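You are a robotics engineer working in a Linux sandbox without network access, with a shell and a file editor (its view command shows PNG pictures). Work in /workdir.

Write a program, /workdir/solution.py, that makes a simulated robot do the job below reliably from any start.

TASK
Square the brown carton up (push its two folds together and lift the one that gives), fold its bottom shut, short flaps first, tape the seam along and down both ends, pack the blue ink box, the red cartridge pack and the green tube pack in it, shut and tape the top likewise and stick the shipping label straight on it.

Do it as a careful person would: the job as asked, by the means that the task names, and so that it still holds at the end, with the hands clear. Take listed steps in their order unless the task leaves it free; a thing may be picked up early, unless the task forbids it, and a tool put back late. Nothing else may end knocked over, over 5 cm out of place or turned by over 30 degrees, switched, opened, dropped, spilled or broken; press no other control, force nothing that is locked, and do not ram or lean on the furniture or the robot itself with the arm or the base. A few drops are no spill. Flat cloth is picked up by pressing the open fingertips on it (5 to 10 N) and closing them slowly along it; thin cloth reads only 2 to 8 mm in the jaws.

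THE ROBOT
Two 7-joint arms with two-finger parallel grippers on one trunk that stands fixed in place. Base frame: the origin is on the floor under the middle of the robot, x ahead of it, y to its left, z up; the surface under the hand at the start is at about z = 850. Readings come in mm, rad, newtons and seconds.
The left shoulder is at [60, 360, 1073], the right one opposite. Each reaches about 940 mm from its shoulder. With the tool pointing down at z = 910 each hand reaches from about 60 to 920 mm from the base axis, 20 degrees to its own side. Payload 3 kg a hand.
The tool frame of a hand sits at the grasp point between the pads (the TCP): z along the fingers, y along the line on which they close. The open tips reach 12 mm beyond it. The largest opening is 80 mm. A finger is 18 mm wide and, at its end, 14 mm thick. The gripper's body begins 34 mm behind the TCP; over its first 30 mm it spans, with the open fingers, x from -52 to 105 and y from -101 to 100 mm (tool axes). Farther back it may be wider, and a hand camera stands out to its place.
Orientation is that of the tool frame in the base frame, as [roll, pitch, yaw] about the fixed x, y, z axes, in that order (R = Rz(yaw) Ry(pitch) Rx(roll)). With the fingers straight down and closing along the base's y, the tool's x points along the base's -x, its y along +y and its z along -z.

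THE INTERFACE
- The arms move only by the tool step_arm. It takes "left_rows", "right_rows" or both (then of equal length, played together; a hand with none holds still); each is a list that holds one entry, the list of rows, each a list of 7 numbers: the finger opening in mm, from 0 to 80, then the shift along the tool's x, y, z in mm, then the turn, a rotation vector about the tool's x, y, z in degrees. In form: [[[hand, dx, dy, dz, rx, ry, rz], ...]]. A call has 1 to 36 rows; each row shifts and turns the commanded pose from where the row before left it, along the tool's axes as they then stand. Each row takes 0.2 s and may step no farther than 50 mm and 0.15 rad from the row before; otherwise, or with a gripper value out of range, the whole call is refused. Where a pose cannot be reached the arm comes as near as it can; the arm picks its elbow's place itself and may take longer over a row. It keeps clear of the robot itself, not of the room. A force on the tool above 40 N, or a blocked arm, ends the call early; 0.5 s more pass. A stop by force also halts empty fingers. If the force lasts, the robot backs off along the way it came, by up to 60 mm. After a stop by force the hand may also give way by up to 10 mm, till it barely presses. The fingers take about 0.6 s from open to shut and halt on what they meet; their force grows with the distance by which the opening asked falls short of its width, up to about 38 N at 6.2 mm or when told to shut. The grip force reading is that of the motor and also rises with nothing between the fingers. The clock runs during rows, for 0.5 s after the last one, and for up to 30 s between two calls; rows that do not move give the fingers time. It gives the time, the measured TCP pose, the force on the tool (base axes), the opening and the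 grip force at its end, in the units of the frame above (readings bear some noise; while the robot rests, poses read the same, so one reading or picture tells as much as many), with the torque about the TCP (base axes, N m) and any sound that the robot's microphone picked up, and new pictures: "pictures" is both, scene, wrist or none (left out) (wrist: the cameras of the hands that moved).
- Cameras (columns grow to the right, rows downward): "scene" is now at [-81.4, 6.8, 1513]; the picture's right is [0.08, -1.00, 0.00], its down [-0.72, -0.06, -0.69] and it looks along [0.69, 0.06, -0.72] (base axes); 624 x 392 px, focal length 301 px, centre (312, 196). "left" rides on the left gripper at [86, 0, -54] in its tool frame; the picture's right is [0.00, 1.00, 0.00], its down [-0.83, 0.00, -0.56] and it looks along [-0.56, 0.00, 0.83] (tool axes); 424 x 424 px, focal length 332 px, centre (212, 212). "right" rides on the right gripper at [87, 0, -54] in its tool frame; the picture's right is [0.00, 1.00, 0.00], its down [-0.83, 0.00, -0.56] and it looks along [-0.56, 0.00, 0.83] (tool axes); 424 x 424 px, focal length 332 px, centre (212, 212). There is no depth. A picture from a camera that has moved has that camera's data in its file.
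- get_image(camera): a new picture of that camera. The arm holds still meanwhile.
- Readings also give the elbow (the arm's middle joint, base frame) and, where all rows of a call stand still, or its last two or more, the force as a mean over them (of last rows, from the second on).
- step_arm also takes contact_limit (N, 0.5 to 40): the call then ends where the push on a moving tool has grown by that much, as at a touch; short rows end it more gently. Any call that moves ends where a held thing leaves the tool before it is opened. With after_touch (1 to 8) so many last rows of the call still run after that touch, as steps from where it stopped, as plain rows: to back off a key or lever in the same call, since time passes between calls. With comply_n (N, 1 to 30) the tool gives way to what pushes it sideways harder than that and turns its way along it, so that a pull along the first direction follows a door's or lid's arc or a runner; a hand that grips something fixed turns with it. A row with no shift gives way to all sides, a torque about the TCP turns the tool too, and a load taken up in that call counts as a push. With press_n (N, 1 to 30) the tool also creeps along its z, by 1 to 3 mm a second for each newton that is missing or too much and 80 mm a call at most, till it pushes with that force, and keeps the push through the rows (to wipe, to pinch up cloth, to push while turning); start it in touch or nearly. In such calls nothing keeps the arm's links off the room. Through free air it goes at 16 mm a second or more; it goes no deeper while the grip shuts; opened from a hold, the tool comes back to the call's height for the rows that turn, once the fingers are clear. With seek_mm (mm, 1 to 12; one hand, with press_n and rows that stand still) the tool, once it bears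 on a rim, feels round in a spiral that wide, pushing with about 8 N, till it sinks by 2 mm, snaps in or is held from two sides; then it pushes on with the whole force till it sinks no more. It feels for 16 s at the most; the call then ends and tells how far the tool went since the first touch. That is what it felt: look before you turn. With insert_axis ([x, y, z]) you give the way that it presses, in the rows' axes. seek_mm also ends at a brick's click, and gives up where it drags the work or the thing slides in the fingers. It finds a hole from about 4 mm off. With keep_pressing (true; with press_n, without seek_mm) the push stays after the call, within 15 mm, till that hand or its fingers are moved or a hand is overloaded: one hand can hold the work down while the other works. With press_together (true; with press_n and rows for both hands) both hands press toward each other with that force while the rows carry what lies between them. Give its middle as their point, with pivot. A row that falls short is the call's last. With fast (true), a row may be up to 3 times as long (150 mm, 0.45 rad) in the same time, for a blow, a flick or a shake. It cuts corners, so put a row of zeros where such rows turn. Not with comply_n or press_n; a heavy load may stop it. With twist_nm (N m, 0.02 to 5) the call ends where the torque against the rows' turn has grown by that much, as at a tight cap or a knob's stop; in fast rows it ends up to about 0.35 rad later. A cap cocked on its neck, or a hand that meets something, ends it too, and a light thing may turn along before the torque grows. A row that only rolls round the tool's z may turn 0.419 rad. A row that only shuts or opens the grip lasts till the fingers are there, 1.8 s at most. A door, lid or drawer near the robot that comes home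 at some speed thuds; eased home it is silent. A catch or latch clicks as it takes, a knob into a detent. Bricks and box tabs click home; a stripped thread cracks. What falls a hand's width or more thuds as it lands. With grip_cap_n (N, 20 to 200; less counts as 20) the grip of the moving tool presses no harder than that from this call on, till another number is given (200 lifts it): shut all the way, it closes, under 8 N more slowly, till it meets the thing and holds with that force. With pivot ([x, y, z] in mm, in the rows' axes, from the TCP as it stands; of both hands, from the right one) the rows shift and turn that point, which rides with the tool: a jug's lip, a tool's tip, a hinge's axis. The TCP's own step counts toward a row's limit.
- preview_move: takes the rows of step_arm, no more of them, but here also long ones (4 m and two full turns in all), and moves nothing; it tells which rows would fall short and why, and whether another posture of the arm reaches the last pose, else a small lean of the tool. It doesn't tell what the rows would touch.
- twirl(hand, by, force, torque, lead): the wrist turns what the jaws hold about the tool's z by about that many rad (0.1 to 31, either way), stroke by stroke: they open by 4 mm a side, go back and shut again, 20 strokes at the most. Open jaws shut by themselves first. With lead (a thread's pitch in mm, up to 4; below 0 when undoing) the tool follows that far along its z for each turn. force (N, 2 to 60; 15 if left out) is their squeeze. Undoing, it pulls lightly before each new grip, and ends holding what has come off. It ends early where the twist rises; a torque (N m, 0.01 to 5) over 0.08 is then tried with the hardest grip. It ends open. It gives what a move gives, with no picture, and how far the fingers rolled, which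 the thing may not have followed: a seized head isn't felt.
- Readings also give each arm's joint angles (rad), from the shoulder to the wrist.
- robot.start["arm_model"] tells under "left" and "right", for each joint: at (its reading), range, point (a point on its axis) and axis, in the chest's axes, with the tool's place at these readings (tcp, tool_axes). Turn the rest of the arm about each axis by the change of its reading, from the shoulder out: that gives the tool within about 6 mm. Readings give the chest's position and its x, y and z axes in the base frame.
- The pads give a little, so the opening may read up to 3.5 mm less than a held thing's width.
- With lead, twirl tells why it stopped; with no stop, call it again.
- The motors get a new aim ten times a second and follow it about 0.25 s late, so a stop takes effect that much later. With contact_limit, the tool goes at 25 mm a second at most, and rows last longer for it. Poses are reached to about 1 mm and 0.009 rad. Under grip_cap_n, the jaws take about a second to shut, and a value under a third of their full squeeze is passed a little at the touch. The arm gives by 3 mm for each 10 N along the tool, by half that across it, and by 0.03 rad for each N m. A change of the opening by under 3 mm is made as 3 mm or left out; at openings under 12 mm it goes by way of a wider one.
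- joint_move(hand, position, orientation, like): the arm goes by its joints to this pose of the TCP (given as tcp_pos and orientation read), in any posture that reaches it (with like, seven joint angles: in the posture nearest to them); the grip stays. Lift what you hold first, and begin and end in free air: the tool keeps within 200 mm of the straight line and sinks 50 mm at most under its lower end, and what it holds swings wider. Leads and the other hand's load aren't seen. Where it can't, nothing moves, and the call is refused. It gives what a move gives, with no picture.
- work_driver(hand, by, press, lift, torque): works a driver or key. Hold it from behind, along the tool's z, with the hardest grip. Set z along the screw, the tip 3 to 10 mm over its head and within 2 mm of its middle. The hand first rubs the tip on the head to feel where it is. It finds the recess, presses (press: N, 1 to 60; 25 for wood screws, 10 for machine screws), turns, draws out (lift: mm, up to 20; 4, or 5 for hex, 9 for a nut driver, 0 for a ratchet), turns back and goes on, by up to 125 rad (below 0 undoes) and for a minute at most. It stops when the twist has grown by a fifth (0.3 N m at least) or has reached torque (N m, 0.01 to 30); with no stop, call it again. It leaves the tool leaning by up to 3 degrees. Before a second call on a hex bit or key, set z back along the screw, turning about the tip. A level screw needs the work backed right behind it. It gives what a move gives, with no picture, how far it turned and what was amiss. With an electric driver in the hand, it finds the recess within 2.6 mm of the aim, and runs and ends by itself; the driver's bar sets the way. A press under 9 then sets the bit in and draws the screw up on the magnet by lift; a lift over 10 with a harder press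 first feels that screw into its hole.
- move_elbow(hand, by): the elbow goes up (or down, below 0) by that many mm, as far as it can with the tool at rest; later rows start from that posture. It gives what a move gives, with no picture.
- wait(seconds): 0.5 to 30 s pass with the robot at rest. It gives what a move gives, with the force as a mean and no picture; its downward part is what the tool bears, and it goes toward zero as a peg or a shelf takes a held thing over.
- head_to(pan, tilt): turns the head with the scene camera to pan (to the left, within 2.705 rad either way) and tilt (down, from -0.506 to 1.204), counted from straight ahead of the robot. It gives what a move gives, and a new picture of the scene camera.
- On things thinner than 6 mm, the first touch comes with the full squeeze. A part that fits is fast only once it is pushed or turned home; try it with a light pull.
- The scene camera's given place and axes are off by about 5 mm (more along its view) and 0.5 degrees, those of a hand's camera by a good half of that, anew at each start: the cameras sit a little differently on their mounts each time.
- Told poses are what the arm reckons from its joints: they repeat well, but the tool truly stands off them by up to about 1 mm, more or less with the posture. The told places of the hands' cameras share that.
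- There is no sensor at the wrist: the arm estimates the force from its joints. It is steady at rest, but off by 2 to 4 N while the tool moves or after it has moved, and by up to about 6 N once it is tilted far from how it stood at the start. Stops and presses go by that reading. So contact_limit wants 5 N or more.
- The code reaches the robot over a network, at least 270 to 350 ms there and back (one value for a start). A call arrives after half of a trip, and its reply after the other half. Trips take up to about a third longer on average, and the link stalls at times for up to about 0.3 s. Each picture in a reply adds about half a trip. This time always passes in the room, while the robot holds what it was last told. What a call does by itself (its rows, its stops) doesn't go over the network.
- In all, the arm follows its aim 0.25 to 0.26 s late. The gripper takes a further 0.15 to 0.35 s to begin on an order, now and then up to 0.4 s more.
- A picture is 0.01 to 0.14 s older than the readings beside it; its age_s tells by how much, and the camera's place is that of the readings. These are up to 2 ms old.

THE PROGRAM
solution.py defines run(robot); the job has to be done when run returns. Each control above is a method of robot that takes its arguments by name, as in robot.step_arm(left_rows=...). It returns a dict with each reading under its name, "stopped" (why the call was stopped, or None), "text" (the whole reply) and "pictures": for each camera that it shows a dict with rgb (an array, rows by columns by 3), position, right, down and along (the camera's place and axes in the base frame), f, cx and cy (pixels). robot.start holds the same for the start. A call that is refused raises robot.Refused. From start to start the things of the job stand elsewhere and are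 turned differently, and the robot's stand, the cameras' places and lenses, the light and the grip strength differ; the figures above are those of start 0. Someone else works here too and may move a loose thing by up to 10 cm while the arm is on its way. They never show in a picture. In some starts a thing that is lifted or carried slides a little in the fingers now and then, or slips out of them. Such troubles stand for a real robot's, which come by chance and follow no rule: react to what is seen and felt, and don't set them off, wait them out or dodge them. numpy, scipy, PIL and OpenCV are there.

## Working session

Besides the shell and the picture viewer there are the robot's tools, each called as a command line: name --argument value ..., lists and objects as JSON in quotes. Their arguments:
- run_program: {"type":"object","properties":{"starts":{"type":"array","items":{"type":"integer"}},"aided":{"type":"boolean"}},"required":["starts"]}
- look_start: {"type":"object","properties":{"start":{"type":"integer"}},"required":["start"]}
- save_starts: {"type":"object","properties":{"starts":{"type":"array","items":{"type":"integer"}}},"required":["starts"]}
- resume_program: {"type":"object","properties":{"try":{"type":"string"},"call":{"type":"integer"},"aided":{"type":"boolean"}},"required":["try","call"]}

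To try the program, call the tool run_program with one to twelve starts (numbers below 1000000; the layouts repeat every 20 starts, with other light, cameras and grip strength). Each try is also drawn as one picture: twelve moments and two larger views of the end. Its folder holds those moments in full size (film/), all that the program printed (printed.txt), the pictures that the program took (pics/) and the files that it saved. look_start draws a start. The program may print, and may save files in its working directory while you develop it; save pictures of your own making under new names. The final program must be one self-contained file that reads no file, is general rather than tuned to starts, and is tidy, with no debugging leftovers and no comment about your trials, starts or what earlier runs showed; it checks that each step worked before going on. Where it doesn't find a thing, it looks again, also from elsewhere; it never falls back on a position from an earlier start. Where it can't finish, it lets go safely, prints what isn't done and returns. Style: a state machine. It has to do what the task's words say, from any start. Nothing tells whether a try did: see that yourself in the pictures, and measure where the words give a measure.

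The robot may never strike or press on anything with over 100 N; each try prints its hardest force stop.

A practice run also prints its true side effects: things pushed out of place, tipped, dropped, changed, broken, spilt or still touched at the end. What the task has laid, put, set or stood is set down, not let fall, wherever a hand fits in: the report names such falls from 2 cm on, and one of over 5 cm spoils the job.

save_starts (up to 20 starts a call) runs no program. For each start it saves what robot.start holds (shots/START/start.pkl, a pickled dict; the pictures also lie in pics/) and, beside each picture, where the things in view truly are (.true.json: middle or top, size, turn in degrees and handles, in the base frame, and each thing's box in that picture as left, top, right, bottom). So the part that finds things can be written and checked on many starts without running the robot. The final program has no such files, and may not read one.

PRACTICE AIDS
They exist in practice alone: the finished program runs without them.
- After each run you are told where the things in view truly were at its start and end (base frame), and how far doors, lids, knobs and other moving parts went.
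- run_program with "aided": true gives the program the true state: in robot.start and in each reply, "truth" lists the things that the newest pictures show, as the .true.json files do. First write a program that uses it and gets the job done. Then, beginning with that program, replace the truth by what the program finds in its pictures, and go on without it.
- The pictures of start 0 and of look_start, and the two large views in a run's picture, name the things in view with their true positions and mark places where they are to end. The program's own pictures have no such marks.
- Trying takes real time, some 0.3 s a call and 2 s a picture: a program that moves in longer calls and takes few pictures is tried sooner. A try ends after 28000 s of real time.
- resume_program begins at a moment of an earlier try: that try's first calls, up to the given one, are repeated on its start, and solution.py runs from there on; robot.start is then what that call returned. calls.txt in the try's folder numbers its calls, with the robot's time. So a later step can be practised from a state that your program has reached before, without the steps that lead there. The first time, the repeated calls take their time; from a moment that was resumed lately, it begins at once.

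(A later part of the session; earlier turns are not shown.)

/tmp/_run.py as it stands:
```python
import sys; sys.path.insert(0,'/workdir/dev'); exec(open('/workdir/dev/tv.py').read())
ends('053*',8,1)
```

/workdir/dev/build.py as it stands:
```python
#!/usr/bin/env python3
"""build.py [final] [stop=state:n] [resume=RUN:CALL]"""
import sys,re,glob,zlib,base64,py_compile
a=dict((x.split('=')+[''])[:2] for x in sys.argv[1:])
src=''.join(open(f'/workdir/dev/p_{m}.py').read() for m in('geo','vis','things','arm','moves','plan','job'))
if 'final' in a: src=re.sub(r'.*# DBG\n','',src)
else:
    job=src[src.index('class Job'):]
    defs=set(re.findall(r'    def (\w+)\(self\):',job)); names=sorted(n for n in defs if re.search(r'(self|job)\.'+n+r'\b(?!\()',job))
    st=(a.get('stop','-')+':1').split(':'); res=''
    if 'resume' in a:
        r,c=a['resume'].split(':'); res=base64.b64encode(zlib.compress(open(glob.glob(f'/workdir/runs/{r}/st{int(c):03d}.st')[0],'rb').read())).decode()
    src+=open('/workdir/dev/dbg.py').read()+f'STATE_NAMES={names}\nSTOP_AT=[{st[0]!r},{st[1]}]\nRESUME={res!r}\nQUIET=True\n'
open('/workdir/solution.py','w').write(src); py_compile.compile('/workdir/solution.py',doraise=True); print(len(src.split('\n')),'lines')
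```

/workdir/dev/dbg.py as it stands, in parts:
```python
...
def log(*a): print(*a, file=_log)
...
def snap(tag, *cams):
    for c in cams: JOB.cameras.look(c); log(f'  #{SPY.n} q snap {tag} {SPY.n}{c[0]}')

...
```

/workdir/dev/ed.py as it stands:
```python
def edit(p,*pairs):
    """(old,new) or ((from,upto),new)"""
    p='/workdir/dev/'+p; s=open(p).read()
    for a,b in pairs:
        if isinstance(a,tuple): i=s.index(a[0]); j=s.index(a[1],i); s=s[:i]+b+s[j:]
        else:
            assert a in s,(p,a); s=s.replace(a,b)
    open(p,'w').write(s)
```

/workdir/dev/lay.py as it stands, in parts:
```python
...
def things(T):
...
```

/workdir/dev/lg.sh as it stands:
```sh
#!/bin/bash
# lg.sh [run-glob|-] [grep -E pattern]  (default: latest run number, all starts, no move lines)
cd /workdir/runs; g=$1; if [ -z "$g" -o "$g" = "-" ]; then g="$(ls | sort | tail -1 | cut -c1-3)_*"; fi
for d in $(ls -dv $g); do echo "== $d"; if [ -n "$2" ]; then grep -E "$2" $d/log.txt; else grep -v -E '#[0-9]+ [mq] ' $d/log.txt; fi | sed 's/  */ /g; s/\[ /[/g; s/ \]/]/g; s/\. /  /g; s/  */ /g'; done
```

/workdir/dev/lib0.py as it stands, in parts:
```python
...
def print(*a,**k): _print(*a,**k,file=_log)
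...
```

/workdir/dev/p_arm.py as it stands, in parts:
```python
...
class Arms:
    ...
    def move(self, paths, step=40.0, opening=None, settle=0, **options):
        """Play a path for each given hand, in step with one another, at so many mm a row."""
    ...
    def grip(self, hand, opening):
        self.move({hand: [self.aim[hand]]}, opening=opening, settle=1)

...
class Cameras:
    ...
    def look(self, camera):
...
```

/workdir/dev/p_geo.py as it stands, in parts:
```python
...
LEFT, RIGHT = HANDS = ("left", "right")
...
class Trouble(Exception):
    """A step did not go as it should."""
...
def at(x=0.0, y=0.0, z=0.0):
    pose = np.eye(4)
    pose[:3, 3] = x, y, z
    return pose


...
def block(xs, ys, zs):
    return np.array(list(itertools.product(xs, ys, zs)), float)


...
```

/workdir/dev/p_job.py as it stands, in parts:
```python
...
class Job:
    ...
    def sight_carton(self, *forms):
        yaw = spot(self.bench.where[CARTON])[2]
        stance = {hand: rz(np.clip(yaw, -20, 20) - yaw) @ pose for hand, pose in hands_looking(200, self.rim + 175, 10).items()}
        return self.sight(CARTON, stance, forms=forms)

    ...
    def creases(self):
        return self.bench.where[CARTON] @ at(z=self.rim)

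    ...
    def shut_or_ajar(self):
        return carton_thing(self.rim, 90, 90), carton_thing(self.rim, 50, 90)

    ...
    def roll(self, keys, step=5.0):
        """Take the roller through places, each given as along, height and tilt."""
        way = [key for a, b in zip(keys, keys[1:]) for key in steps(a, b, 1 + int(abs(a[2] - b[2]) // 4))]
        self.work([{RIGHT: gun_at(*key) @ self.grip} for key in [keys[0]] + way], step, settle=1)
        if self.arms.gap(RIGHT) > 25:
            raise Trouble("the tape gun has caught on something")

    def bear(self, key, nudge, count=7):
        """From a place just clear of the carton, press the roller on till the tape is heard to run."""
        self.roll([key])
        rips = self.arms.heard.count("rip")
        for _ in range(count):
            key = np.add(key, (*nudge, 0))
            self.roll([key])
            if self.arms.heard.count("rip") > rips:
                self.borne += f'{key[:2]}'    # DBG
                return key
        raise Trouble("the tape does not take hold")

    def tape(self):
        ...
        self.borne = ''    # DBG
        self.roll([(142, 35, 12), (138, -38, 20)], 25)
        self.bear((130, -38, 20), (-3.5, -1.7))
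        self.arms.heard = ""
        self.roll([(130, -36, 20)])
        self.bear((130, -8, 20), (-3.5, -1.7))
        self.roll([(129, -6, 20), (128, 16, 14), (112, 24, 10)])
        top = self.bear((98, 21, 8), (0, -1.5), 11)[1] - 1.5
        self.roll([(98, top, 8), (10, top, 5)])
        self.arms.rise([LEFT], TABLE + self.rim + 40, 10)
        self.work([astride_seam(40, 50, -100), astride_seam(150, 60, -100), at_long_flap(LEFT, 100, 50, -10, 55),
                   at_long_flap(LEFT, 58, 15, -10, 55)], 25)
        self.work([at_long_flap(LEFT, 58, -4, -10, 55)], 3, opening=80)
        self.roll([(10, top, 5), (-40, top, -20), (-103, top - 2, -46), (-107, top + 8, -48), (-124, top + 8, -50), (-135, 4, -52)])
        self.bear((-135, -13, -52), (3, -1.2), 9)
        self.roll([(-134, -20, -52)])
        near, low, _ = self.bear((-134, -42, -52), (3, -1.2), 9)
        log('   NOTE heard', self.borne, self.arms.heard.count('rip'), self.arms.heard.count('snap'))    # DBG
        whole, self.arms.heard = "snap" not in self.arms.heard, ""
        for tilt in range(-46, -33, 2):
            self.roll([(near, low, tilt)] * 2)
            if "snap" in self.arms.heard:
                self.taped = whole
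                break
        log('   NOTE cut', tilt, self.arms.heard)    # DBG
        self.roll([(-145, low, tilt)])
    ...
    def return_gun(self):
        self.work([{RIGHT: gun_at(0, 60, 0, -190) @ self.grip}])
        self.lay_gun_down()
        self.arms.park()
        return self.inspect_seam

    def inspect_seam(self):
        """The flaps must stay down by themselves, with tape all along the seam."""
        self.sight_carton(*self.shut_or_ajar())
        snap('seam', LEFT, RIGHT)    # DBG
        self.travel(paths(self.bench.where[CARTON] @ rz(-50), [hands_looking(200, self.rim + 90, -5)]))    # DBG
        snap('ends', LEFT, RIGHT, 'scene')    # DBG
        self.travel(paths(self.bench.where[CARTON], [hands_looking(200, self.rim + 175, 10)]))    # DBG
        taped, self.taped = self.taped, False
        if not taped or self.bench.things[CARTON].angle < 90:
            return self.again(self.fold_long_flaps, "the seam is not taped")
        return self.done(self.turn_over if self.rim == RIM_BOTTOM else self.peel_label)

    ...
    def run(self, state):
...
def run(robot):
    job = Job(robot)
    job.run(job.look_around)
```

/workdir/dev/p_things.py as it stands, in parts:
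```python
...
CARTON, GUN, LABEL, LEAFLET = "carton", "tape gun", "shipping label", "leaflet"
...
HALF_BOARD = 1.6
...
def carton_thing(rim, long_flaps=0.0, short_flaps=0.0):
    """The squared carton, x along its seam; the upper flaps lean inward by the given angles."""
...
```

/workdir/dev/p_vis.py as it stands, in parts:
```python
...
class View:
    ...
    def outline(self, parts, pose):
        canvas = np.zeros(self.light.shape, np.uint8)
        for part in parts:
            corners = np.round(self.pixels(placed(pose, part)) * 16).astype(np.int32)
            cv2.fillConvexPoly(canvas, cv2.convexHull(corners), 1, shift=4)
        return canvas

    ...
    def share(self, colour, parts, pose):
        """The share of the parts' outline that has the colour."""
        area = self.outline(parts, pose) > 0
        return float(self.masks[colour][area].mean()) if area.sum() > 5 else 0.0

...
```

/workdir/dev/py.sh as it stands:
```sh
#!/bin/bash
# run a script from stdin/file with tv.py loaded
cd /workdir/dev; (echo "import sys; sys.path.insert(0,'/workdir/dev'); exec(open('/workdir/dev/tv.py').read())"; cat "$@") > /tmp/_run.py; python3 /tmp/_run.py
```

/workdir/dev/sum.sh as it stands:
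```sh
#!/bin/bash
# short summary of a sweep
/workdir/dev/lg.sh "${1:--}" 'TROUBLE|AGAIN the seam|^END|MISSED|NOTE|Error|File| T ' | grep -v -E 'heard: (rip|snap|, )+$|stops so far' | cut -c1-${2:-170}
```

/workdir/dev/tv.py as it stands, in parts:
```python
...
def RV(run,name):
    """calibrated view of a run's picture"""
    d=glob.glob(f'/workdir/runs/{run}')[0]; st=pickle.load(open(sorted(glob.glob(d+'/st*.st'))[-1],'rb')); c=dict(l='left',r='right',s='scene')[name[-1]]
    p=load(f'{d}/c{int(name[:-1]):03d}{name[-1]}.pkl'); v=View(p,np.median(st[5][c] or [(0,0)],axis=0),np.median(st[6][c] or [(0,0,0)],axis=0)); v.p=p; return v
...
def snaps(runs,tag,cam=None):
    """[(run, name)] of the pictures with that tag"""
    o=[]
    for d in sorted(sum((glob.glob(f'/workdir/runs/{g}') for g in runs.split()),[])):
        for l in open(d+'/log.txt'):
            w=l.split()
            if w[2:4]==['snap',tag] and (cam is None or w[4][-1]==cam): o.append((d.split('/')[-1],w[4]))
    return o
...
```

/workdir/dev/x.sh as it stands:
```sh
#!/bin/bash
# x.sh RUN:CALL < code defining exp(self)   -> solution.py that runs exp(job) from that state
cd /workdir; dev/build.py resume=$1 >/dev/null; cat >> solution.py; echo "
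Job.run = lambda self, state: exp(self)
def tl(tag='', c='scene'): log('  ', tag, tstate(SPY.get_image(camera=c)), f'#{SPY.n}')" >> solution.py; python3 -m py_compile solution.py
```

run_program --starts '[40,41,42,56,46,48]' --aided true

```text
start 40: the program ran to its end; ended at 229 s after 81 calls; force stops 0; side effects: ord carton back bottom is still touched; ord carton front bottom is still touched; ord gun is still touched; picture: runs/053_start40/film.png
truly, at the start (base frame, mm): brown carton middle [608.0, 75.0, 852.0], turned -49.0 degrees; blue ink box middle [320.0, 234.0, 872.0], turned 150.0 degrees; brown carton inside top [573.0, 44.0, 928.0], turned -49.0 degrees; red cartridge pack middle [424.0, 131.0, 867.0], turned 59.0 degrees; green tube pack middle [477.0, 273.0, 863.0], turned -42.0 degrees; shipping label middle [925.0, -390.0, 925.0], turned -16.0 degrees; brown carton back bottom flap middle [639.0, -98.0, 861.0], turned to 0.0 degrees (shut 90.0, open 0.0); brown carton back wall middle [708.0, -37.0, 861.0], turned to 178.0 degrees (shut 90.0, open 0.0); brown carton front bottom flap middle [540.0, 15.0, 852.0], turned to 0.0 degrees (shut 90.0, open 0.0); brown carton left bottom flap middle [520.0, 44.0, 858.0], turned to 0.0 degrees (shut 90.0, open 0.0); brown carton left top flap middle [651.0, 159.0, 858.0], turned to 0.0 degrees (shut 90.0, open 0.0); red tape gun middle [837.0, -170.0, 879.0], turned 54.0 degrees; brown carton left wall middle [585.0, 102.0, 858.0], turned to 2.0 degrees (shut 90.0, open 0.0); brown carton back top flap middle [776.0, 23.0, 861.0], turned to 0.0 degrees (shut 90.0, open 0.0); brown carton front top flap middle [677.0, 136.0, 852.0], turned to 0.0 degrees (shut 90.0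, open 0.0)
truly, at the end (base frame, mm): brown carton middle [566.0, 86.0, 979.0], turned 173.0 degrees; blue ink box middle [320.0, 234.0, 872.0], turned 150.0 degrees; red cartridge pack middle [406.0, 148.0, 867.0], turned 72.0 degrees; green tube pack middle [474.0, 289.0, 863.0], turned -37.0 degrees; shipping label middle [925.0, -390.0, 925.0], turned -16.0 degrees; brown carton right bottom flap middle [484.0, 18.0, 1028.0], turned to 89.7 degrees (shut 90.0, open 0.0); red tape gun middle [828.0, -168.0, 1018.0], turned 50.0 degrees; brown carton right wall middle [446.0, 23.0, 979.0], turned to 89.9 degrees (shut 90.0, open 0.0); brown carton front bottom flap middle [561.0, 48.0, 1032.0], turned to 90.0 degrees (shut 90.0, open 0.0); brown carton back bottom flap middle [552.0, -29.0, 1032.0], turned to 90.0 degrees (shut 90.0, open 0.0); brown carton back wall middle [548.0, -67.0, 979.0], turned to 90.1 degrees (shut 90.0, open 0.0); brown carton left bottom flap middle [630.0, 1.0, 1028.0], turned to 89.7 degrees (shut 90.0, open 0.0); brown carton right top flap middle [446.0, 23.0, 891.0], turned to -0.0 degrees (shut 90.0, open 0.0); brown carton front top flap middle [566.0, 86.0, 888.0], turned to 0.0 degrees (shut 90.0, open 0.0); brown carton left wall middle [668.0, -4.0, 979.0], turned to 89.9 degrees (shut 90.0, open 0.0); label feeder middle [933.0, -365.0, 887.0], turned -16.0 degrees
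truly, parts that move: brown carton back bottom flap turns from 90 (shut) to 0 (open) degrees: 0 at the start, 0 to 90.3 on the way, 90 at the end; brown carton back wall turns from 90 (shut) to 0 (open) degrees: 178 at the start, 53.5 to 178 on the way, 90.1 at the end; brown carton front bottom flap turns from 90 (shut) to 0 (open) degrees: 0 at the start, 0 to 90.3 on the way, 90 at the end; brown carton left bottom flap turns from 90 (shut) to 0 (open) degrees: 0 at the start, 0 to 90.1 on the way, 89.7 at the end; brown carton left top flap turns from 90 (shut) to 0 (open) degrees: 0 at the start, 0 to 0 on the way, -0 at the end; brown carton left wall turns from 90 (shut) to 0 (open) degrees: 2 at the start, 2 to 126.5 on the way, 89.9 at the end; brown carton back top flap turns from 90 (shut) to 0 (open) degrees: 0 at the start, -0.2 to 1.4 on the way, 1.2 at the end; brown carton front top flap turns from 90 (shut) to 0 (open) degrees: 0 at the start, -0.3 to 0.4 on the way, 0 at the end
Could not yet shut and tape its bottom: a pose is out of reach.
Could not yet shut and tape its bottom: a pose is out of reach.
Could not take the hands clear: a pose is out of reach.
Not done: shut and tape its bottom, pack the blue ink box, pack the red cartridge pack, pack the green tube pack, shut and tape its top, stick the label on.

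start 41: the program ran to its end; ended at 334 s after 136 calls; force stops 0; side effects: none; picture: runs/053_start41/film.png
truly, at the start (base frame, mm): brown carton middle [550.0, 25.0, 852.0], turned -90.0 degrees; blue ink box middle [444.0, 206.0, 872.0], turned -87.0 degrees; brown carton inside top [503.0, 25.0, 928.0], turned -90.0 degrees; red cartridge pack middle [683.0, 176.0, 867.0], turned 10.0 degrees; green tube pack middle [662.0, 341.0, 863.0], turned 179.0 degrees; shipping label middle [575.0, -490.0, 925.0], turned -90.0 degrees; brown carton back top flap middle [641.0, -125.0, 861.0], turned to 0.0 degrees (shut 90.0, open 0.0); brown carton back wall middle [550.0, -125.0, 861.0], turned to 178.0 degrees (shut 90.0, open 0.0); brown carton left top flap middle [637.0, 60.0, 858.0], turned to 0.0 degrees (shut 90.0, open 0.0); brown carton left wall middle [550.0, 60.0, 858.0], turned to 2.0 degrees (shut 90.0, open 0.0); brown carton left bottom flap middle [463.0, 60.0, 858.0], turned to 0.0 degrees (shut 90.0, open 0.0); brown carton back bottom flap middle [459.0, -125.0, 861.0], turned to 0.0 degrees (shut 90.0, open 0.0); brown carton front top flap middle [641.0, 25.0, 852.0], turned to 0.0 degrees (shut 90.0, open 0.0); red tape gun middle [569.0, -351.0, 879.0], turned 10.0 degrees; brown carton front bottom flap middle [459.0, 25.0, 852.0], turned to 0.0 degrees (shut 90.0, open 0.0); carton leaflet middle [919.0, -20.0, 983.0], turned -90.0 degrees
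truly, at the end (base frame, mm): brown carton middle [560.0, 87.0, 979.0], turned 174.0 degrees; blue ink box middle [444.0, 206.0, 872.0], turned -87.0 degrees; brown carton inside top [552.0, 10.0, 1026.0], turned 174.0 degrees; red cartridge pack middle [683.0, 176.0, 867.0], turned 10.0 degrees; green tube pack middle [662.0, 341.0, 863.0], turned 179.0 degrees; shipping label middle [575.0, -490.0, 925.0], turned -90.0 degrees; label feeder middle [601.0, -490.0, 887.0], turned -90.0 degrees; red tape gun middle [573.0, -353.0, 879.0], turned 15.0 degrees; brown carton front bottom flap middle [556.0, 49.0, 1032.0], turned to 90.2 degrees (shut 90.0, open 0.0); brown carton back wall middle [545.0, -66.0, 979.0], turned to 89.5 degrees (shut 90.0, open 0.0); brown carton right bottom flap middle [479.0, 19.0, 1028.0], turned to 89.9 degrees (shut 90.0, open 0.0)
truly, parts that move: brown carton back top flap turns from 90 (shut) to 0 (open) degrees: 0 at the start, -0.3 to 1.5 on the way, 1.2 at the end; brown carton back wall turns from 90 (shut) to 0 (open) degrees: 178 at the start, 52.8 to 178 on the way, 89.5 at the end; brown carton left top flap turns from 90 (shut) to 0 (open) degrees: 0 at the start, 0 to 0 on the way, 0 at the end; brown carton left wall turns from 90 (shut) to 0 (open) degrees: 2 at the start, 2 to 127.2 on the way, 90.5 at the end; brown carton left bottom flap turns from 90 (shut) to 0 (open) degrees: 0 at the start, 0 to 90.2 on the way, 89.9 at the end; brown carton back bottom flap turns from 90 (shut) to 0 (open) degrees: 0 at the start, 0 to 90.3 on the way, 89.9 at the end; brown carton front top flap turns from 90 (shut) to 0 (open) degrees: 0 at the start, -0.6 to 0.5 on the way, 0.5 at the end; brown carton front bottom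 flap turns from 90 (shut) to 0 (open) degrees: 0 at the start, 0 to 90.3 on the way, 90.2 at the end
Could not yet shut and tape its bottom: the tape does not take hold.
Could not yet shut and tape its bottom: the seam is not taped.
Not done: shut and tape its bottom, pack the blue ink box, pack the red cartridge pack, pack the green tube pack, shut and tape its top, stick the label on.

start 42: the program ran to its end; ended at 237 s after 97 calls; force stops 0; side effects: none; picture: runs/053_start42/film.png
truly, at the start (base frame, mm): brown carton middle [566.0, 8.0, 852.0], turned -81.0 degrees; blue ink box middle [498.0, 349.0, 872.0], turned -20.0 degrees; brown carton inside top [520.0, 0.0, 928.0], turned -81.0 degrees; red cartridge pack middle [495.0, 196.0, 867.0], turned 104.0 degrees; green tube pack middle [622.0, 354.0, 863.0], turned 90.0 degrees; shipping label middle [603.0, -513.0, 925.0], turned -90.0 degrees; brown carton back bottom flap middle [501.0, -155.0, 861.0], turned to 0.0 degrees (shut 90.0, open 0.0); brown carton back wall middle [591.0, -140.0, 861.0], turned to 178.0 degrees (shut 90.0, open 0.0); brown carton front bottom flap middle [476.0, -7.0, 852.0], turned to 0.0 degrees (shut 90.0, open 0.0); brown carton back top flap middle [681.0, -125.0, 861.0], turned to 0.0 degrees (shut 90.0, open 0.0); brown carton left bottom flap middle [474.0, 28.0, 858.0], turned to 0.0 degrees (shut 90.0, open 0.0); brown carton left wall middle [561.0, 42.0, 858.0], turned to 2.0 degrees (shut 90.0, open 0.0); brown carton left top flap middle [647.0, 56.0, 858.0], turned to 0.0 degrees (shut 90.0, open 0.0); brown carton front top flap middle [656.0, 22.0, 852.0], turned to 0.0 degrees (shut 90.0, open 0.0); red tape gun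 middle [660.0, -338.0, 879.0], turned 10.0 degrees; carton leaflet middle [860.0, 35.0, 983.0], turned -70.0 degrees
truly, at the end (base frame, mm): brown carton middle [561.0, 85.0, 979.0], turned 174.0 degrees; blue ink box middle [498.0, 349.0, 872.0], turned -20.0 degrees; brown carton inside top [553.0, 9.0, 1026.0], turned 174.0 degrees; red cartridge pack middle [492.0, 201.0, 867.0], turned 102.0 degrees; green tube pack middle [622.0, 354.0, 863.0], turned 90.0 degrees; shipping label middle [603.0, -513.0, 925.0], turned -90.0 degrees; label feeder middle [629.0, -513.0, 887.0], turned -90.0 degrees; brown carton front bottom flap middle [558.0, 55.0, 1056.0], turned to 51.3 degrees (shut 90.0, open 0.0); red tape gun middle [659.0, -338.0, 879.0], turned 10.0 degrees; brown carton back bottom flap middle [547.0, -38.0, 1056.0], turned to 51.3 degrees (shut 90.0, open 0.0); brown carton back wall middle [544.0, -68.0, 979.0], turned to 90.1 degrees (shut 90.0, open 0.0)
truly, parts that move: brown carton back bottom flap turns from 90 (shut) to 0 (open) degrees: 0 at the start, 0 to 90.2 on the way, 51.3 at the end; brown carton back wall turns from 90 (shut) to 0 (open) degrees: 178 at the start, 53.3 to 178 on the way, 90.1 at the end; brown carton front bottom flap turns from 90 (shut) to 0 (open) degrees: 0 at the start, 0 to 90.2 on the way, 51.3 at the end; brown carton back top flap turns from 90 (shut) to 0 (open) degrees: 0 at the start, 0 to 2.3 on the way, 1.6 at the end; brown carton left bottom flap turns from 90 (shut) to 0 (open) degrees: 0 at the start, 0 to 90.2 on the way, 87 at the end; brown carton left wall turns from 90 (shut) to 0 (open) degrees: 2 at the start, 2 to 126.7 on the way, 89.9 at the end; brown carton left top flap turns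 from 90 (shut) to 0 (open) degrees: 0 at the start, 0 to 0 on the way, 0 at the end; brown carton front top flap turns from 90 (shut) to 0 (open) degrees: 0 at the start, -0.1 to 0.6 on the way, 0.3 at the end
Could not yet shut and tape its bottom: stopped in row 6 (right hand): the held thing left the tool; the commanded pose is now the measured one.
Could not yet shut and tape its bottom: the seam is not taped.
Not done: shut and tape its bottom, pack the blue ink box, pack the red cartridge pack, pack the green tube pack, shut and tape its top, stick the label on.

start 56: the program ran to its end; ended at 487 s after 215 calls; force stops 0; side effects: none; picture: runs/053_start56/film.png
truly, at the start (base frame, mm): blue ink box middle [495.0, 309.0, 872.0], turned -2.0 degrees; brown carton inside top [306.0, 47.0, 928.0], turned -75.0 degrees; red cartridge pack middle [590.0, 172.0, 867.0], turned 165.0 degrees; green tube pack middle [642.0, 327.0, 863.0], turned 53.0 degrees; shipping label middle [420.0, -525.0, 925.0], turned -112.0 degrees; carton leaflet middle [779.0, -44.0, 983.0], turned -95.0 degrees; red tape gun middle [465.0, -322.0, 879.0], turned 4.0 degrees; brown carton back top flap middle [479.0, -60.0, 861.0], turned to 0.0 degrees (shut 90.0, open 0.0); brown carton left top flap middle [426.0, 117.0, 858.0], turned to 0.0 degrees (shut 90.0, open 0.0); brown carton front top flap middle [440.0, 84.0, 852.0], turned to 0.0 degrees (shut 90.0, open 0.0); brown carton back wall middle [391.0, -84.0, 861.0], turned to 178.0 degrees (shut 90.0, open 0.0); brown carton left wall middle [342.0, 94.0, 858.0], turned to 2.0 degrees (shut 90.0, open 0.0)
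truly, at the end (base frame, mm): brown carton middle [507.0, 127.0, 979.0], turned 173.0 degrees; blue ink box middle [495.0, 309.0, 872.0], turned -2.0 degrees; brown carton inside top [498.0, 50.0, 1026.0], turned 173.0 degrees; red cartridge pack middle [590.0, 172.0, 867.0], turned 165.0 degrees; green tube pack middle [642.0, 327.0, 863.0], turned 53.0 degrees; shipping label middle [420.0, -525.0, 925.0], turned -112.0 degrees; label feeder middle [444.0, -534.0, 887.0], turned -112.0 degrees; red tape gun middle [467.0, -323.0, 879.0], turned 5.0 degrees; brown carton front bottom flap middle [503.0, 89.0, 1032.0], turned to 90.0 degrees (shut 90.0, open 0.0); brown carton right bottom flap middle [424.0, 58.0, 1028.0], turned to 89.7 degrees (shut 90.0, open 0.0); brown carton right wall middle [386.0, 63.0, 979.0], turned to 88.9 degrees (shut 90.0, open 0.0); brown carton front top flap middle [507.0, 126.0, 888.0], turned to 1.4 degrees (shut 90.0, open 0.0); brown carton left bottom flap middle [570.0, 43.0, 1028.0], turned to 89.7 degrees (shut 90.0, open 0.0)
truly, parts that move: brown carton back top flap turns from 90 (shut) to 0 (open) degrees: 0 at the start, 0 to 1.2 on the way, 0.7 at the end; brown carton left top flap turns from 90 (shut) to 0 (open) degrees: 0 at the start, 0 to 0 on the way, 0 at the end; brown carton front top flap turns from 90 (shut) to 0 (open) degrees: 0 at the start, -0.2 to 1.5 on the way, 1.4 at the end; brown carton back wall turns from 90 (shut) to 0 (open) degrees: 178 at the start, 53.3 to 178 on the way, 91.1 at the end; brown carton left wall turns from 90 (shut) to 0 (open) degrees: 2 at the start, 2 to 126.7 on the way, 88.9 at the end; brown carton left bottom flap turns from 90 (shut) to 0 (open) degrees: 0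 at the start, 0 to 89.8 on the way, 89.7 at the end; brown carton front bottom flap turns from 90 (shut) to 0 (open) degrees: 0 at the start, 0 to 90.1 on the way, 90 at the end; brown carton back bottom flap turns from 90 (shut) to 0 (open) degrees: 0 at the start, 0 to 90.1 on the way, 89.7 at the end
Could not yet shut and tape its bottom: the seam is not taped.
Could not yet shut and tape its bottom: the seam is not taped.
Not done: shut and tape its bottom, pack the blue ink box, pack the red cartridge pack, pack the green tube pack, shut and tape its top, stick the label on.

start 46: the program ran to its end; ended at 793 s after 357 calls; force stops 0; side effects: none; picture: runs/053_start46/film.png
truly, at the start (base frame, mm): brown carton middle [536.0, -13.0, 852.0], turned -81.0 degrees; blue ink box middle [422.0, 240.0, 872.0], turned -62.0 degrees; brown carton inside top [489.0, -20.0, 928.0], turned -81.0 degrees; red cartridge pack middle [542.0, 350.0, 867.0], turned 86.0 degrees; green tube pack middle [742.0, 349.0, 863.0], turned 116.0 degrees; shipping label middle [609.0, -518.0, 925.0], turned -91.0 degrees; red tape gun middle [578.0, -366.0, 879.0], turned -3.0 degrees; brown carton back wall middle [559.0, -161.0, 861.0], turned to 178.0 degrees (shut 90.0, open 0.0); brown carton back top flap middle [649.0, -147.0, 861.0], turned to 0.0 degrees (shut 90.0, open 0.0); brown carton back bottom flap middle [469.0, -175.0, 861.0], turned to 0.0 degrees (shut 90.0, open 0.0); brown carton front top flap middle [626.0, 1.0, 852.0], turned to 0.0 degrees (shut 90.0, open 0.0); label feeder middle [635.0, -518.0, 887.0], turned -91.0 degrees; brown carton front bottom flap middle [446.0, -27.0, 852.0], turned to 0.0 degrees (shut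 90.0, open 0.0); brown carton left wall middle [531.0, 22.0, 858.0], turned to 2.0 degrees (shut 90.0, open 0.0); brown carton left top flap middle [617.0, 35.0, 858.0], turned to 0.0 degrees (shut 90.0, open 0.0); brown carton left bottom flap middle [444.0, 8.0, 858.0], turned to 0.0 degrees (shut 90.0, open 0.0)
truly, at the end (base frame, mm): shipping label middle [566.0, -16.0, 960.0], turned -96.0 degrees; red tape gun middle [579.0, -364.0, 879.0], turned -2.0 degrees; label feeder middle [635.0, -518.0, 887.0], turned -91.0 degrees
truly, parts that move: brown carton back wall turns from 90 (shut) to 0 (open) degrees: 178 at the start, 53.4 to 178 on the way, 90.3 at the end; brown carton back top flap turns from 90 (shut) to 0 (open) degrees: 0 at the start, -71.1 to 90.3 on the way, 89.8 at the end; brown carton back bottom flap turns from 90 (shut) to 0 (open) degrees: 0 at the start, 0 to 90.3 on the way, 90 at the end; brown carton front top flap turns from 90 (shut) to 0 (open) degrees: 0 at the start, -71 to 90.1 on the way, 90 at the end; brown carton front bottom flap turns from 90 (shut) to 0 (open) degrees: 0 at the start, 0 to 90.3 on the way, 90 at the end; brown carton left wall turns from 90 (shut) to 0 (open) degrees: 2 at the start, 2 to 126.6 on the way, 89.7 at the end; brown carton left top flap turns from 90 (shut) to 0 (open) degrees: 0 at the start, -3.8 to 102 on the way, 89.7 at the end; brown carton left bottom flap turns from 90 (shut) to 0 (open) degrees: 0 at the start, 0 to 90 on the way, 89.7 at the end
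Could not yet pack the green tube pack: stopped in row 1 (left hand): the held thing left the tool; the commanded pose is now the measured one.
The job is done.

start 48: the program ran to its end; ended at 484 s after 210 calls; force stops 0; side effects: none; picture: runs/053_start48/film.png
truly, at the start (base frame, mm): brown carton middle [540.0, -37.0, 852.0], turned -69.0 degrees; blue ink box middle [592.0, 147.0, 872.0], turned 19.0 degrees; brown carton inside top [496.0, -55.0, 928.0], turned -69.0 degrees; red cartridge pack middle [510.0, 265.0, 867.0], turned -87.0 degrees; green tube pack middle [647.0, 235.0, 863.0], turned 3.0 degrees; shipping label middle [559.0, -632.0, 925.0], turned -75.0 degrees; brown carton back bottom flap middle [510.0, -210.0, 861.0], turned to 0.0 degrees (shut 90.0, open 0.0); brown carton back wall middle [595.0, -177.0, 861.0], turned to 178.0 degrees (shut 90.0, open 0.0); brown carton front bottom flap middle [455.0, -71.0, 852.0], turned to 0.0 degrees (shut 90.0, open 0.0); brown carton left bottom flap middle [446.0, -36.0, 858.0], turned to 0.0 degrees (shut 90.0, open 0.0); brown carton left top flap middle [609.0, 27.0, 858.0], turned to 0.0 degrees (shut 90.0, open 0.0); brown carton left wall middle [528.0, -5.0, 858.0], turned to 2.0 degrees (shut 90.0, open 0.0); brown carton back top flap middle [680.0, -144.0, 861.0], turned to 0.0 degrees (shut 90.0, open 0.0); brown carton front top flap middle [625.0, -4.0, 852.0], turned to 0.0 degrees (shut 90.0, open 0.0); red tape gun middle [682.0, -398.0, 879.0], turned -7.0 degrees
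truly, at the end (base frame, mm): brown carton middle [566.0, 86.0, 979.0], turned 173.0 degrees; blue ink box middle [592.0, 147.0, 872.0], turned 19.0 degrees; brown carton inside top [556.0, 10.0, 1026.0], turned 173.0 degrees; red cartridge pack middle [510.0, 265.0, 867.0], turned -87.0 degrees; green tube pack middle [647.0, 235.0, 863.0], turned 3.0 degrees; shipping label middle [559.0, -632.0, 925.0], turned -75.0 degrees; label feeder middle [585.0, -625.0, 887.0], turned -75.0 degrees; red tape gun middle [683.0, -397.0, 879.0], turned -6.0 degrees; brown carton front bottom flap middle [561.0, 48.0, 1032.0], turned to 90.0 degrees (shut 90.0, open 0.0); brown carton back wall middle [545.0, -66.0, 979.0], turned to 90.4 degrees (shut 90.0, open 0.0); brown carton right bottom flap middle [482.0, 19.0, 1028.0], turned to 89.7 degrees (shut 90.0, open 0.0)
truly, parts that move: brown carton back bottom flap turns from 90 (shut) to 0 (open) degrees: 0 at the start, 0 to 90.3 on the way, 89.8 at the end; brown carton back wall turns from 90 (shut) to 0 (open) degrees: 178 at the start, 53.4 to 178 on the way, 90.4 at the end; brown carton front bottom flap turns from 90 (shut) to 0 (open) degrees: 0 at the start, 0 to 90.3 on the way, 90 at the end; brown carton left bottom flap turns from 90 (shut) to 0 (open) degrees: 0 at the start, 0 to 90 on the way, 89.7 at the end; brown carton left top flap turns from 90 (shut) to 0 (open) degrees: 0 at the start, 0 to 0 on the way, 0 at the end; brown carton left wall turns from 90 (shut) to 0 (open) degrees: 2 at the start, 2 to 126.6 on the way, 89.6 at the end; brown carton back top flap turns from 90 (shut) to 0 (open) degrees: 0 at the start, -0.2 to 1.4 on the way, 0.5 at the end; brown carton front top flap turns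 from 90 (shut) to 0 (open) degrees: 0 at the start, -0.5 to 1.3 on the way, 1.2 at the end
Could not yet shut and tape its bottom: the seam is not taped.
Could not yet shut and tape its bottom: the seam is not taped.
Not done: shut and tape its bottom, pack the blue ink box, pack the red cartridge pack, pack the green tube pack, shut and tape its top, stick the label on.
```

```bash
cd /workdir && dev/sum.sh - 200 | grep -v -E 'NOTE (gun|opened)'; echo "ends('053*',8,1)" > /tmp/a.py; dev/py.sh /tmp/a.py
```

```text
== 053_start40
 #77 T right hand out of reach, approached as far as the arm can: row 2 (row 2: the arm is stretched; short by 14.0 mm and 0.14 rad)
TROUBLE take_gun a pose is out of reach
 #79 T right hand out of reach, approached as far as the arm can: row 1 (row 1: the arm is stretched; short by 8.0 mm and 0.0 rad)
TROUBLE recover a pose is out of reach
 #81 T right hand out of reach, approached as far as the arm can: row 1 (row 1: the arm is stretched; short by 10.0 mm and 0.0 rad)
END #81 t228
== 053_start41
TROUBLE tape the tape does not take hold
AGAIN the seam is not taped
END #136 t334
== 053_start42
 #66 T stopped in row 6 (right hand): the held thing left the tool; the commanded pose is now the measured one
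TROUBLE take_gun stopped in row 6 (right hand): the held thing left the tool; the commanded pose is now the measured one
AGAIN the seam is not taped
END #97 t237
== 053_start46
 NOTE heard [123 -41.4][119.5 -13.1][98 10.5][-120 -19.][-122 -46.8] 13 0
 #196 T heard: thud
 #196 T stopped in row 1 (left hand): the held thing left the tool; the commanded pose is now the measured one
TROUBLE stow_pack stopped in row 1 (left hand): the held thing left the tool; the commanded pose is now the measured one
 NOTE heard [119.5 -43.1][116 -14.8][98 10.5][-123 -17.8][-122 -46.8] 13 0
END #357 t792
== 053_start48
 NOTE heard [123 -41.4][123 -11.4][98 12.][-120 -19.][-119 -48.] 13 0
AGAIN the seam is not taped
 NOTE heard [119.5 -43.1][119.5 -13.1][98 13.5][-120 -19.][-122 -46.8] 13 0
AGAIN the seam is not taped
END #210 t483
== 053_start56
 NOTE heard [116 -44.8][119.5 -13.1][98 12.][-120 -19.][-119 -48.] 13 0
AGAIN the seam is not taped
 NOTE heard [119.5 -43.1][119.5 -13.1][98 12.][-120 -19.][-119 -48.] 13 0
AGAIN the seam is not taped
END #215 t487
(280, 1280, 3)
```

View /tmp/m.png

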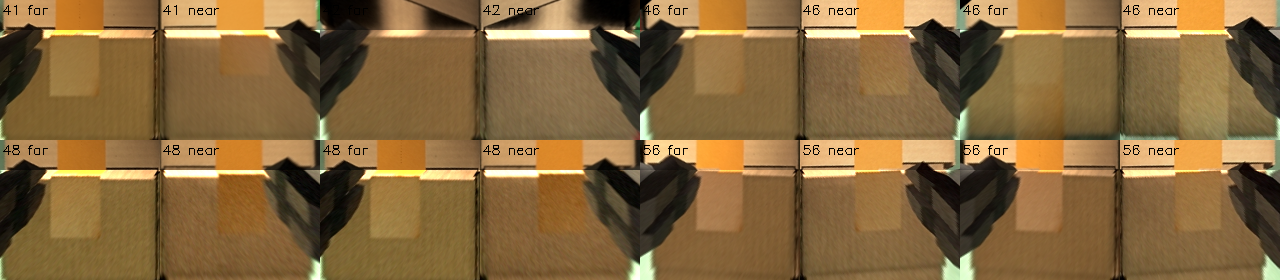

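```bash
cd /workdir && grep -h "NOTE cut" runs/053*/log.txt; for r in 053_start48 053_start46; do dev/lg.sh $r ' T | m r|NOTE|^[A-Z]' | grep -B2 -A14 'NOTE heard' | head -17 | cut -c1-130; done; dev/lg.sh 053_start41 ' T | m r|NOTE|^[A-Z]' | sed -n '/^TAPE/,/^AGAIN/p' | grep -B1 -E 'heard|TROUBLE' | grep -v '^--'| cut -c1-130;  dev/lg.sh 053_start42 ' T | m r|NOTE|^[A-Z]|sight' | sed -n '/^TAKE_GUN/,/^INSP/p' | cut -c1-130 | head -12; dev/lg.sh 053_start46 ' T | m l|NOTE|^[A-Z]|sight' | grep -B8 -A16 thud | cut -c1-130
```

```text
   NOTE cut -42 heard: snap
   NOTE cut -42 heard: snap
   NOTE cut -44 heard: snap
   NOTE cut -42 heard: snap
   NOTE cut -42 heard: snap
   NOTE cut -42 heard: snap
 #105 T heard: rip
 #105 m r[314.8 39.8 1121.2] F[-3.4 0 -10.9] g22.1
 NOTE heard [123 -41.4][123 -11.4][98 12.][-120 -19.][-119 -48.] 13 0
 #106 m r[329.8 37.6 1132.4] F[-2.2 0.3 -12.9] g22.1
 #107 T heard: snap
 #107 m r[335.4 36.8 1136.3] F[-3.1 1.4 -11.7] g22.1
 NOTE cut -44 heard: snap
 #108 m r[310.4 40.6 1136.4] F[2.4 0.9 -12.5] g22.1
 #109 m r[390.5 28 1273.4] F[1.7 -0.9 -11.8] g21.9
RETURN_GUN #109 t265
 #110 m r[556.8 -190.7 1270.1] F[1 -1.1 -11.] g21.9
 NOTE gun 28.0 [55.9 3.5 -0.] [0 0 2.2]
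 #113 m r[643 -409.9 905.8] F[-0.2 -0.9 -4.6] g21.9
 #114 m r[642.2 -409.9 881.9] F[-1.3 -1.5 5.2] g21.9
 #115 m r[640.8 -410.1 882.] F[0.8 -1.2 -0.1] g50.0
 #118 m r[419.9 -430.1 1199.5] F[2.7 -0.2 -2.3] g50.0
INSPECT_SEAM #118 t286
 #105 T heard: rip
 #105 m r[317 38.3 1121.2] F[-1.7 0.3 -6.3] g22.0
 NOTE heard [123 -41.4][119.5 -13.1][98 10.5][-120 -19.][-122 -46.8] 13 0
 #106 m r[331.6 36.2 1133.1] F[-1.8 1.6 -7.5] g22.0
 #107 m r[336.9 35.6 1136.6] F[-1 2.2 -5.9] g22.0
 #108 T heard: snap
 #108 m r[342.7 34.6 1139.4] F[-2.5 1.3 -6.2] g22.0
 NOTE cut -42 heard: snap
 #109 m r[320 37.7 1140.5] F[1.8 1.1 -6.5] g22.0
 #110 m r[395.1 27.2 1273.1] F[0.8 0 -6.5] g22.0
RETURN_GUN #110 t263
 #111 m r[565.9 -186.6 1270.8] F[-0.1 1.2 -6.4] g22.0
 NOTE gun 33.3 [57.2 4.7 0.1] [0 0 4.5]
 #114 m r[541.5 -381.9 906.6] F[-0.4 -0.3 -4.4] g22.0
 #115 m r[540.6 -381.7 882.3] F[-0.7 0.8 -1.6] g22.0
 #116 m r[541.2 -381.5 882.1] F[-2.1 0.3 0.6] g49.9
 #119 m r[419.9 -429.9 1199.5] F[1.3 -0.9 -1.1] g49.9
 #72 m r[765.4 -32.8 1149.6] F[4.7 -2.4 -2.5] g22.0
 #73 T heard: rip
 #75 m r[768.4 -33.4 1181.6] F[3.7 -2.9 -4.3] g22.0
 #76 T heard: rip
 #84 m r[703 -25.6 1217.4] F[3.6 -0.3 1.3] g22.0
 #85 T heard: rip
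 #85 m r[702.7 -25.8 1217.] F[3.9 -0.5 4.6] g22.0
 #86 T heard: rip, rip, rip
 #86 m r[606.9 -13.2 1219.2] F[7.4 -1 7.2] g22.0
 #90 T heard: rip, rip, rip
 #90 m r[450.8 5.7 1219.7] F[5.4 -1.2 7.4] g22.0
 #91 T heard: rip, rip, rip
 #100 m r[315.6 22.6 1148.5] F[-1.6 -1.4 -1.8] g22.7
 #101 T heard: rip
 #112 m r[321.8 22 1117.] F[-1.1 0 -1.5] g23.8
TROUBLE tape the tape does not take hold
TAKE_GUN #58 t163
 #59 m r[546.5 -214.2 1150.8] F[2 1.7 -2.5] g80.0
 #60 m r[419.6 -429.6 1200.2] F[3.4 1.1 -1.2] g80.0
 #61 m r[596.2 -346.4 989.6] F[2 0.2 0.6] g80.0
 #62 sight tape gun [569.5 -370.5 10.1] err [-1.5 0.5 0.1] fit [74] 0.0 
 #63 m r[625.1 -361.3 924.9] F[2.1 1 -0.4] g50.0
 #64 m r[625 -361.7 893.3] F[2 -0.2 -0.8] g50.0
 #65 m r[624.5 -361.7 893.7] F[1.6 0.4 -0.9] g21.8
 #66 T stopped in row 6 (right hand): the held thing left the tool; the commanded pose is now the measured one
 #66 m r[625.3 -361.3 967.5] F[2.1 0.8 -1.6] g0.0
TROUBLE take_gun stopped in row 6 (right hand): the held thing left the tool; the commanded pose is now the measured one
AGAIN stopped in row 6 (right hand): the held thing left the tool; the commanded pose is now the measured one
TAKE_PACK #188 t426
 #189 m l[742 370.8 967.7] F[1.8 -1.3 -1.2] g79.9
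 #190 sight green tube pack [743.8 348.8 -63.8] err [1.8 -0.2 0.2] fit [65] 0.0 
 #191 m l[738.3 358.4 903.4] F[-0.5 -0.6 -0.9] g73.7
 #192 m l[738.7 358.1 872.7] F[0.9 -1 0.3] g73.7
 #193 m l[738.7 358.1 873.] F[0.8 -0.9 0.2] g50.2
 #195 m l[738 357.2 1102.1] F[1.4 -0.6 -1.3] g50.2
STOW_PACK #195 t440
 #196 T heard: thud
 #196 T stopped in row 1 (left hand): the held thing left the tool; the commanded pose is now the measured one
 #196 m l[733.8 348.1 1103.9] F[0.6 -1.1 -0.3] g0.0
TROUBLE stow_pack stopped in row 1 (left hand): the held thing left the tool; the commanded pose is now the measured one
AGAIN stopped in row 1 (left hand): the held thing left the tool; the commanded pose is now the measured one
RECOVER #197 t441
 #198 m l[734 348.7 1149.6] F[0.1 -1.1 -2.] g0.0
 #199 m l[419.6 429.8 1200.] F[0.1 -0.6 -0.2] g0.0
TAKE_PACK #201 t447
 #202 m l[744.9 372 966.6] F[0.6 -1.5 -0.8] g80.1
 #203 sight green tube pack [745.2 350.3 116.3] err [2.2 0.3 1.3] fit [67] 0.0 
 #204 m l[741 359.8 901.6] F[-0.1 -0.2 -1.] g73.9
 #205 m l[741.2 360.2 871.4] F[0.7 -0.4 -0.2] g73.9
 #206 m l[741.2 360.1 871.7] F[0.5 -0.4 -0.4] g50.4
 #208 m l[740.5 359.3 1101.4] F[-0.6 -0.8 -0.7] g50.4
STOW_PACK #208 t463
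 #209 m l[574.5 27.4 1109.8] F[-1.2 -0.3 -1.8] g50.4
```

```bash
cd /workdir
cat > /tmp/a.py <<'E'
def tint(v,P,part):
    a=v.outline([part],P)>0; return np.median((v.hue[...,0]-v.hue[...,1])[a])
for r,n in snaps('046* 050* 053*','seam'):
    v=RV(r,n); P=v.p['where'][CARTON]@at(z=v.p['rim']+1.6)
    bare=np.mean([tint(v,P,block((-100,100),(s*38,s*68),(0,))) for s in(1,-1)])
    print(r,n,round(bare,2),np.round([100*(tint(v,P,block((x-10,x+10),(-10,10),(0,)))-bare) for x in range(-96,97,24)]).astype(int), round(v.share('tape',[block((-105,105),(-14,14),(0,))],P),2))
for r,n in snaps('050* 053*','ends'):
    if n[-1]=='s': continue
    v=RV(r,n); P=v.p['where'][CARTON]@at(z=v.p['rim']+1.6); x=113*(1 if n[-1]=='l' else -1)
    bare=np.mean([tint(v,P,block((x,),(s*30,s*40),(-14,-45))) for s in(1,-1)])
    print(r,n,round(bare,2),np.round([100*(tint(v,P,block((x,),(-16,16),(-z,-z-10)))-bare) for z in (12,27,47)]).astype(int),end=' | ' if x>0 else '\n')
E
dev/py.sh /tmp/a.py
```

```text
050_start45 125l 0.63 [89 89 89 89 88 88 89 91 92] 1.0
050_start45 126r 0.63 [87 86 86 86 87 86 87 88 88] 1.0
050_start45 302l 0.64 [91 90 90 90 89 90 90 91 92] 1.0
050_start45 303r 0.64 [87 87 87 87 88 88 88 89 88] 1.0
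053_start41 128l 0.55 [70 71 70 70 73 73 75 78 82] 1.0
053_start41 129r 0.55 [69 68 69 70 73 73 75 78 80] 1.0
053_start42 89l 0.62 [0 0 0 1 1 1 1 1 1] 0.0
053_start42 90r 0.63 [1 1 2 2 2 2 1 1 1] 0.0
053_start46 123l 0.56 [74 73 73 74 75 75 76 79 82] 1.0
053_start46 124r 0.53 [69 70 70 72 73 73 75 78 81] 1.0
053_start46 314l 0.59 [81 81 82 82 82 82 84 86 88] 1.0
053_start46 315r 0.58 [78 80 80 82 81 80 83 87 87] 1.0
053_start48 122l 0.62 [89 88 88 87 88 87 87 89 90] 1.0
053_start48 123r 0.62 [91 89 89 89 90 90 90 91 92] 1.0
053_start48 202l 0.62 [89 88 88 87 86 87 87 89 90] 1.0
053_start48 203r 0.62 [92 91 91 91 90 91 92 92 91] 1.0
053_start56 125l 0.44 [54 55 59 60 62 64 67 70 73] 1.0
053_start56 126r 0.4 [61 61 62 62 63 63 65 67 68] 1.0
053_start56 207l 0.49 [59 60 61 61 63 64 67 69 72] 1.0
053_start56 208r 0.49 [60 60 62 63 64 64 67 69 71] 1.0
050_start45 128l 0.79 [-1  0 -2] | 050_start45 129r 0.66 [-1  1  1]
050_start45 305l 0.75 [ 2 -1  4] | 050_start45 306r 0.64 [0 1 8]
053_start41 131l 0.76 [-3 -5 -6] | 053_start41 132r 0.67 [17 18  1]
053_start42 92l 0.72 [4 5 5] | 053_start42 93r 0.58 [6 6 7]
053_start46 126l 0.77 [3 2 1] | 053_start46 127r 0.61 [26 22 18]
053_start46 317l 0.73 [4 3 6] | 053_start46 318r 0.52 [25 21 18]
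053_start48 125l 0.75 [ 7  2 -1] | 053_start48 126r 0.55 [64 56 46]
053_start48 205l 0.75 [ 6  2 -3] | 053_start48 206r 0.54 [63 53 44]
053_start56 128l 0.53 [19 17 15] | 053_start56 129r 0.54 [26 22 18]
053_start56 210l 0.53 [20 18 16] | 053_start56 211r 0.57 [22 19 15]
```

```bash
cd /workdir && cat > /tmp/e.py <<'E'
import sys; sys.path.insert(0,'/workdir/dev')
from ed import edit
edit('p_job.py',(('    def bear(','        self.roll([(98, top, 8)'),'''    def bear(self, *tries):
        """Try ways of pressing the roller on, each harder than the last, till the tape is heard to run."""
        rips = self.arms.heard.count("rip")
        for keys in tries:
            self.roll(keys, 30)
            if self.arms.heard.count("rip") > rips:
                self.borne += f'{np.array(keys[-1][:2])}'    # DBG
                return keys[-1]
        raise Trouble("the tape does not take hold")

    def dab(self, clear, height, tilt):
        """Press the tape onto an end wall; briskly, since the handle slowly gives way in the fingers."""
        self.roll([(clear, height + 5, tilt)], 8)
        return self.bear(*([(clear, height + 5, tilt)] * 2 + [(clear - np.sign(clear) * depth, height, tilt)]
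                           for depth in (12, 16, 20, 24, 28)))

    def tape(self):
        """Run the gun up the far end, along the seam and down the near end, and cut the tape off there."""
        self.borne = ''    # DBG
        self.roll([(142, 35, 12), (138, -38, 20)], 25)
        self.dab(131, -44, 20)
        self.arms.heard = ""
        self.roll([(131, -38, 20)], 8)
        self.dab(131, -14, 20)
        self.roll([(129, -6, 20), (128, 16, 14), (112, 24, 10), (98, 21, 8)], 8)
        top = self.bear(*([(98, height, 8)] for height in np.arange(19.5, 4, -1.5)))[1] - 1.5
'''),
(('        self.roll([(10, top, 5), (-40','        log(\'   NOTE heard'),'''        self.roll([(10, top, 5), (-40, top, -20), (-103, top - 2, -46), (-107, top + 8, -48), (-124, top + 8, -51),
                   (-135, 4, -54)])
        self.dab(-134, -19, -54)
        self.roll([(-134, -20, -54)], 8)
        near, low, _ = self.dab(-134, -47, -54)
'''),
(('        self.sight_carton(*self.shut_or_ajar())','        snap(\'seam\''),'''        self.sight_carton(carton_thing(self.rim, 90, 90))
        covered = self.cameras.look(RIGHT).share("tape", [block((-104, 104), (-10, 10), (HALF_BOARD,))], self.creases())
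'''),
('''        snap('seam', LEFT, RIGHT)    # DBG
''',''),
('if not taped or self.bench.things[CARTON].angle < 90:','if not taped or covered < 0.9:'))
E
python3 /tmp/e.py; grep -E '^TAPE' runs/053_start41/log.txt; dev/x.sh 053_start41:68 <<'E'
def exp(self):
    self.arms.move({RIGHT:[self.arms.aim[RIGHT]]}, settle=3, grip_cap_n=20); log('NOTE force', self.arms.reading['right_gripper_force'])
    self.tape(); self.return_gun(); self.inspect_seam()
E
```

```text
TAPE #69 t192Traceback (most recent call last):
  File "/workdir/dev/build.py", line 12, in <module>
    r,c=a['resume'].split(':'); res=base64.b64encode(zlib.compress(open(glob.glob(f'/workdir/runs/{r}/st{int(c):03d}.st')[0],'rb').read())).decode()
                                                                        ~~~~~~~~~~~~~~~~~~~~~~~~~~~~~~~~~~~~~~~~~~~~~~~~~^^^
IndexError: list index out of range
```

```bash
cd /workdir && dev/x.sh 053_start41:69 <<'E'
def exp(self):
    self.arms.move({RIGHT:[self.arms.aim[RIGHT]]}, settle=3, grip_cap_n=20); log('NOTE force', self.arms.reading['right_gripper_force'])
    self.tape(); self.return_gun(); self.inspect_seam()
E
```

```text
(no output)
```

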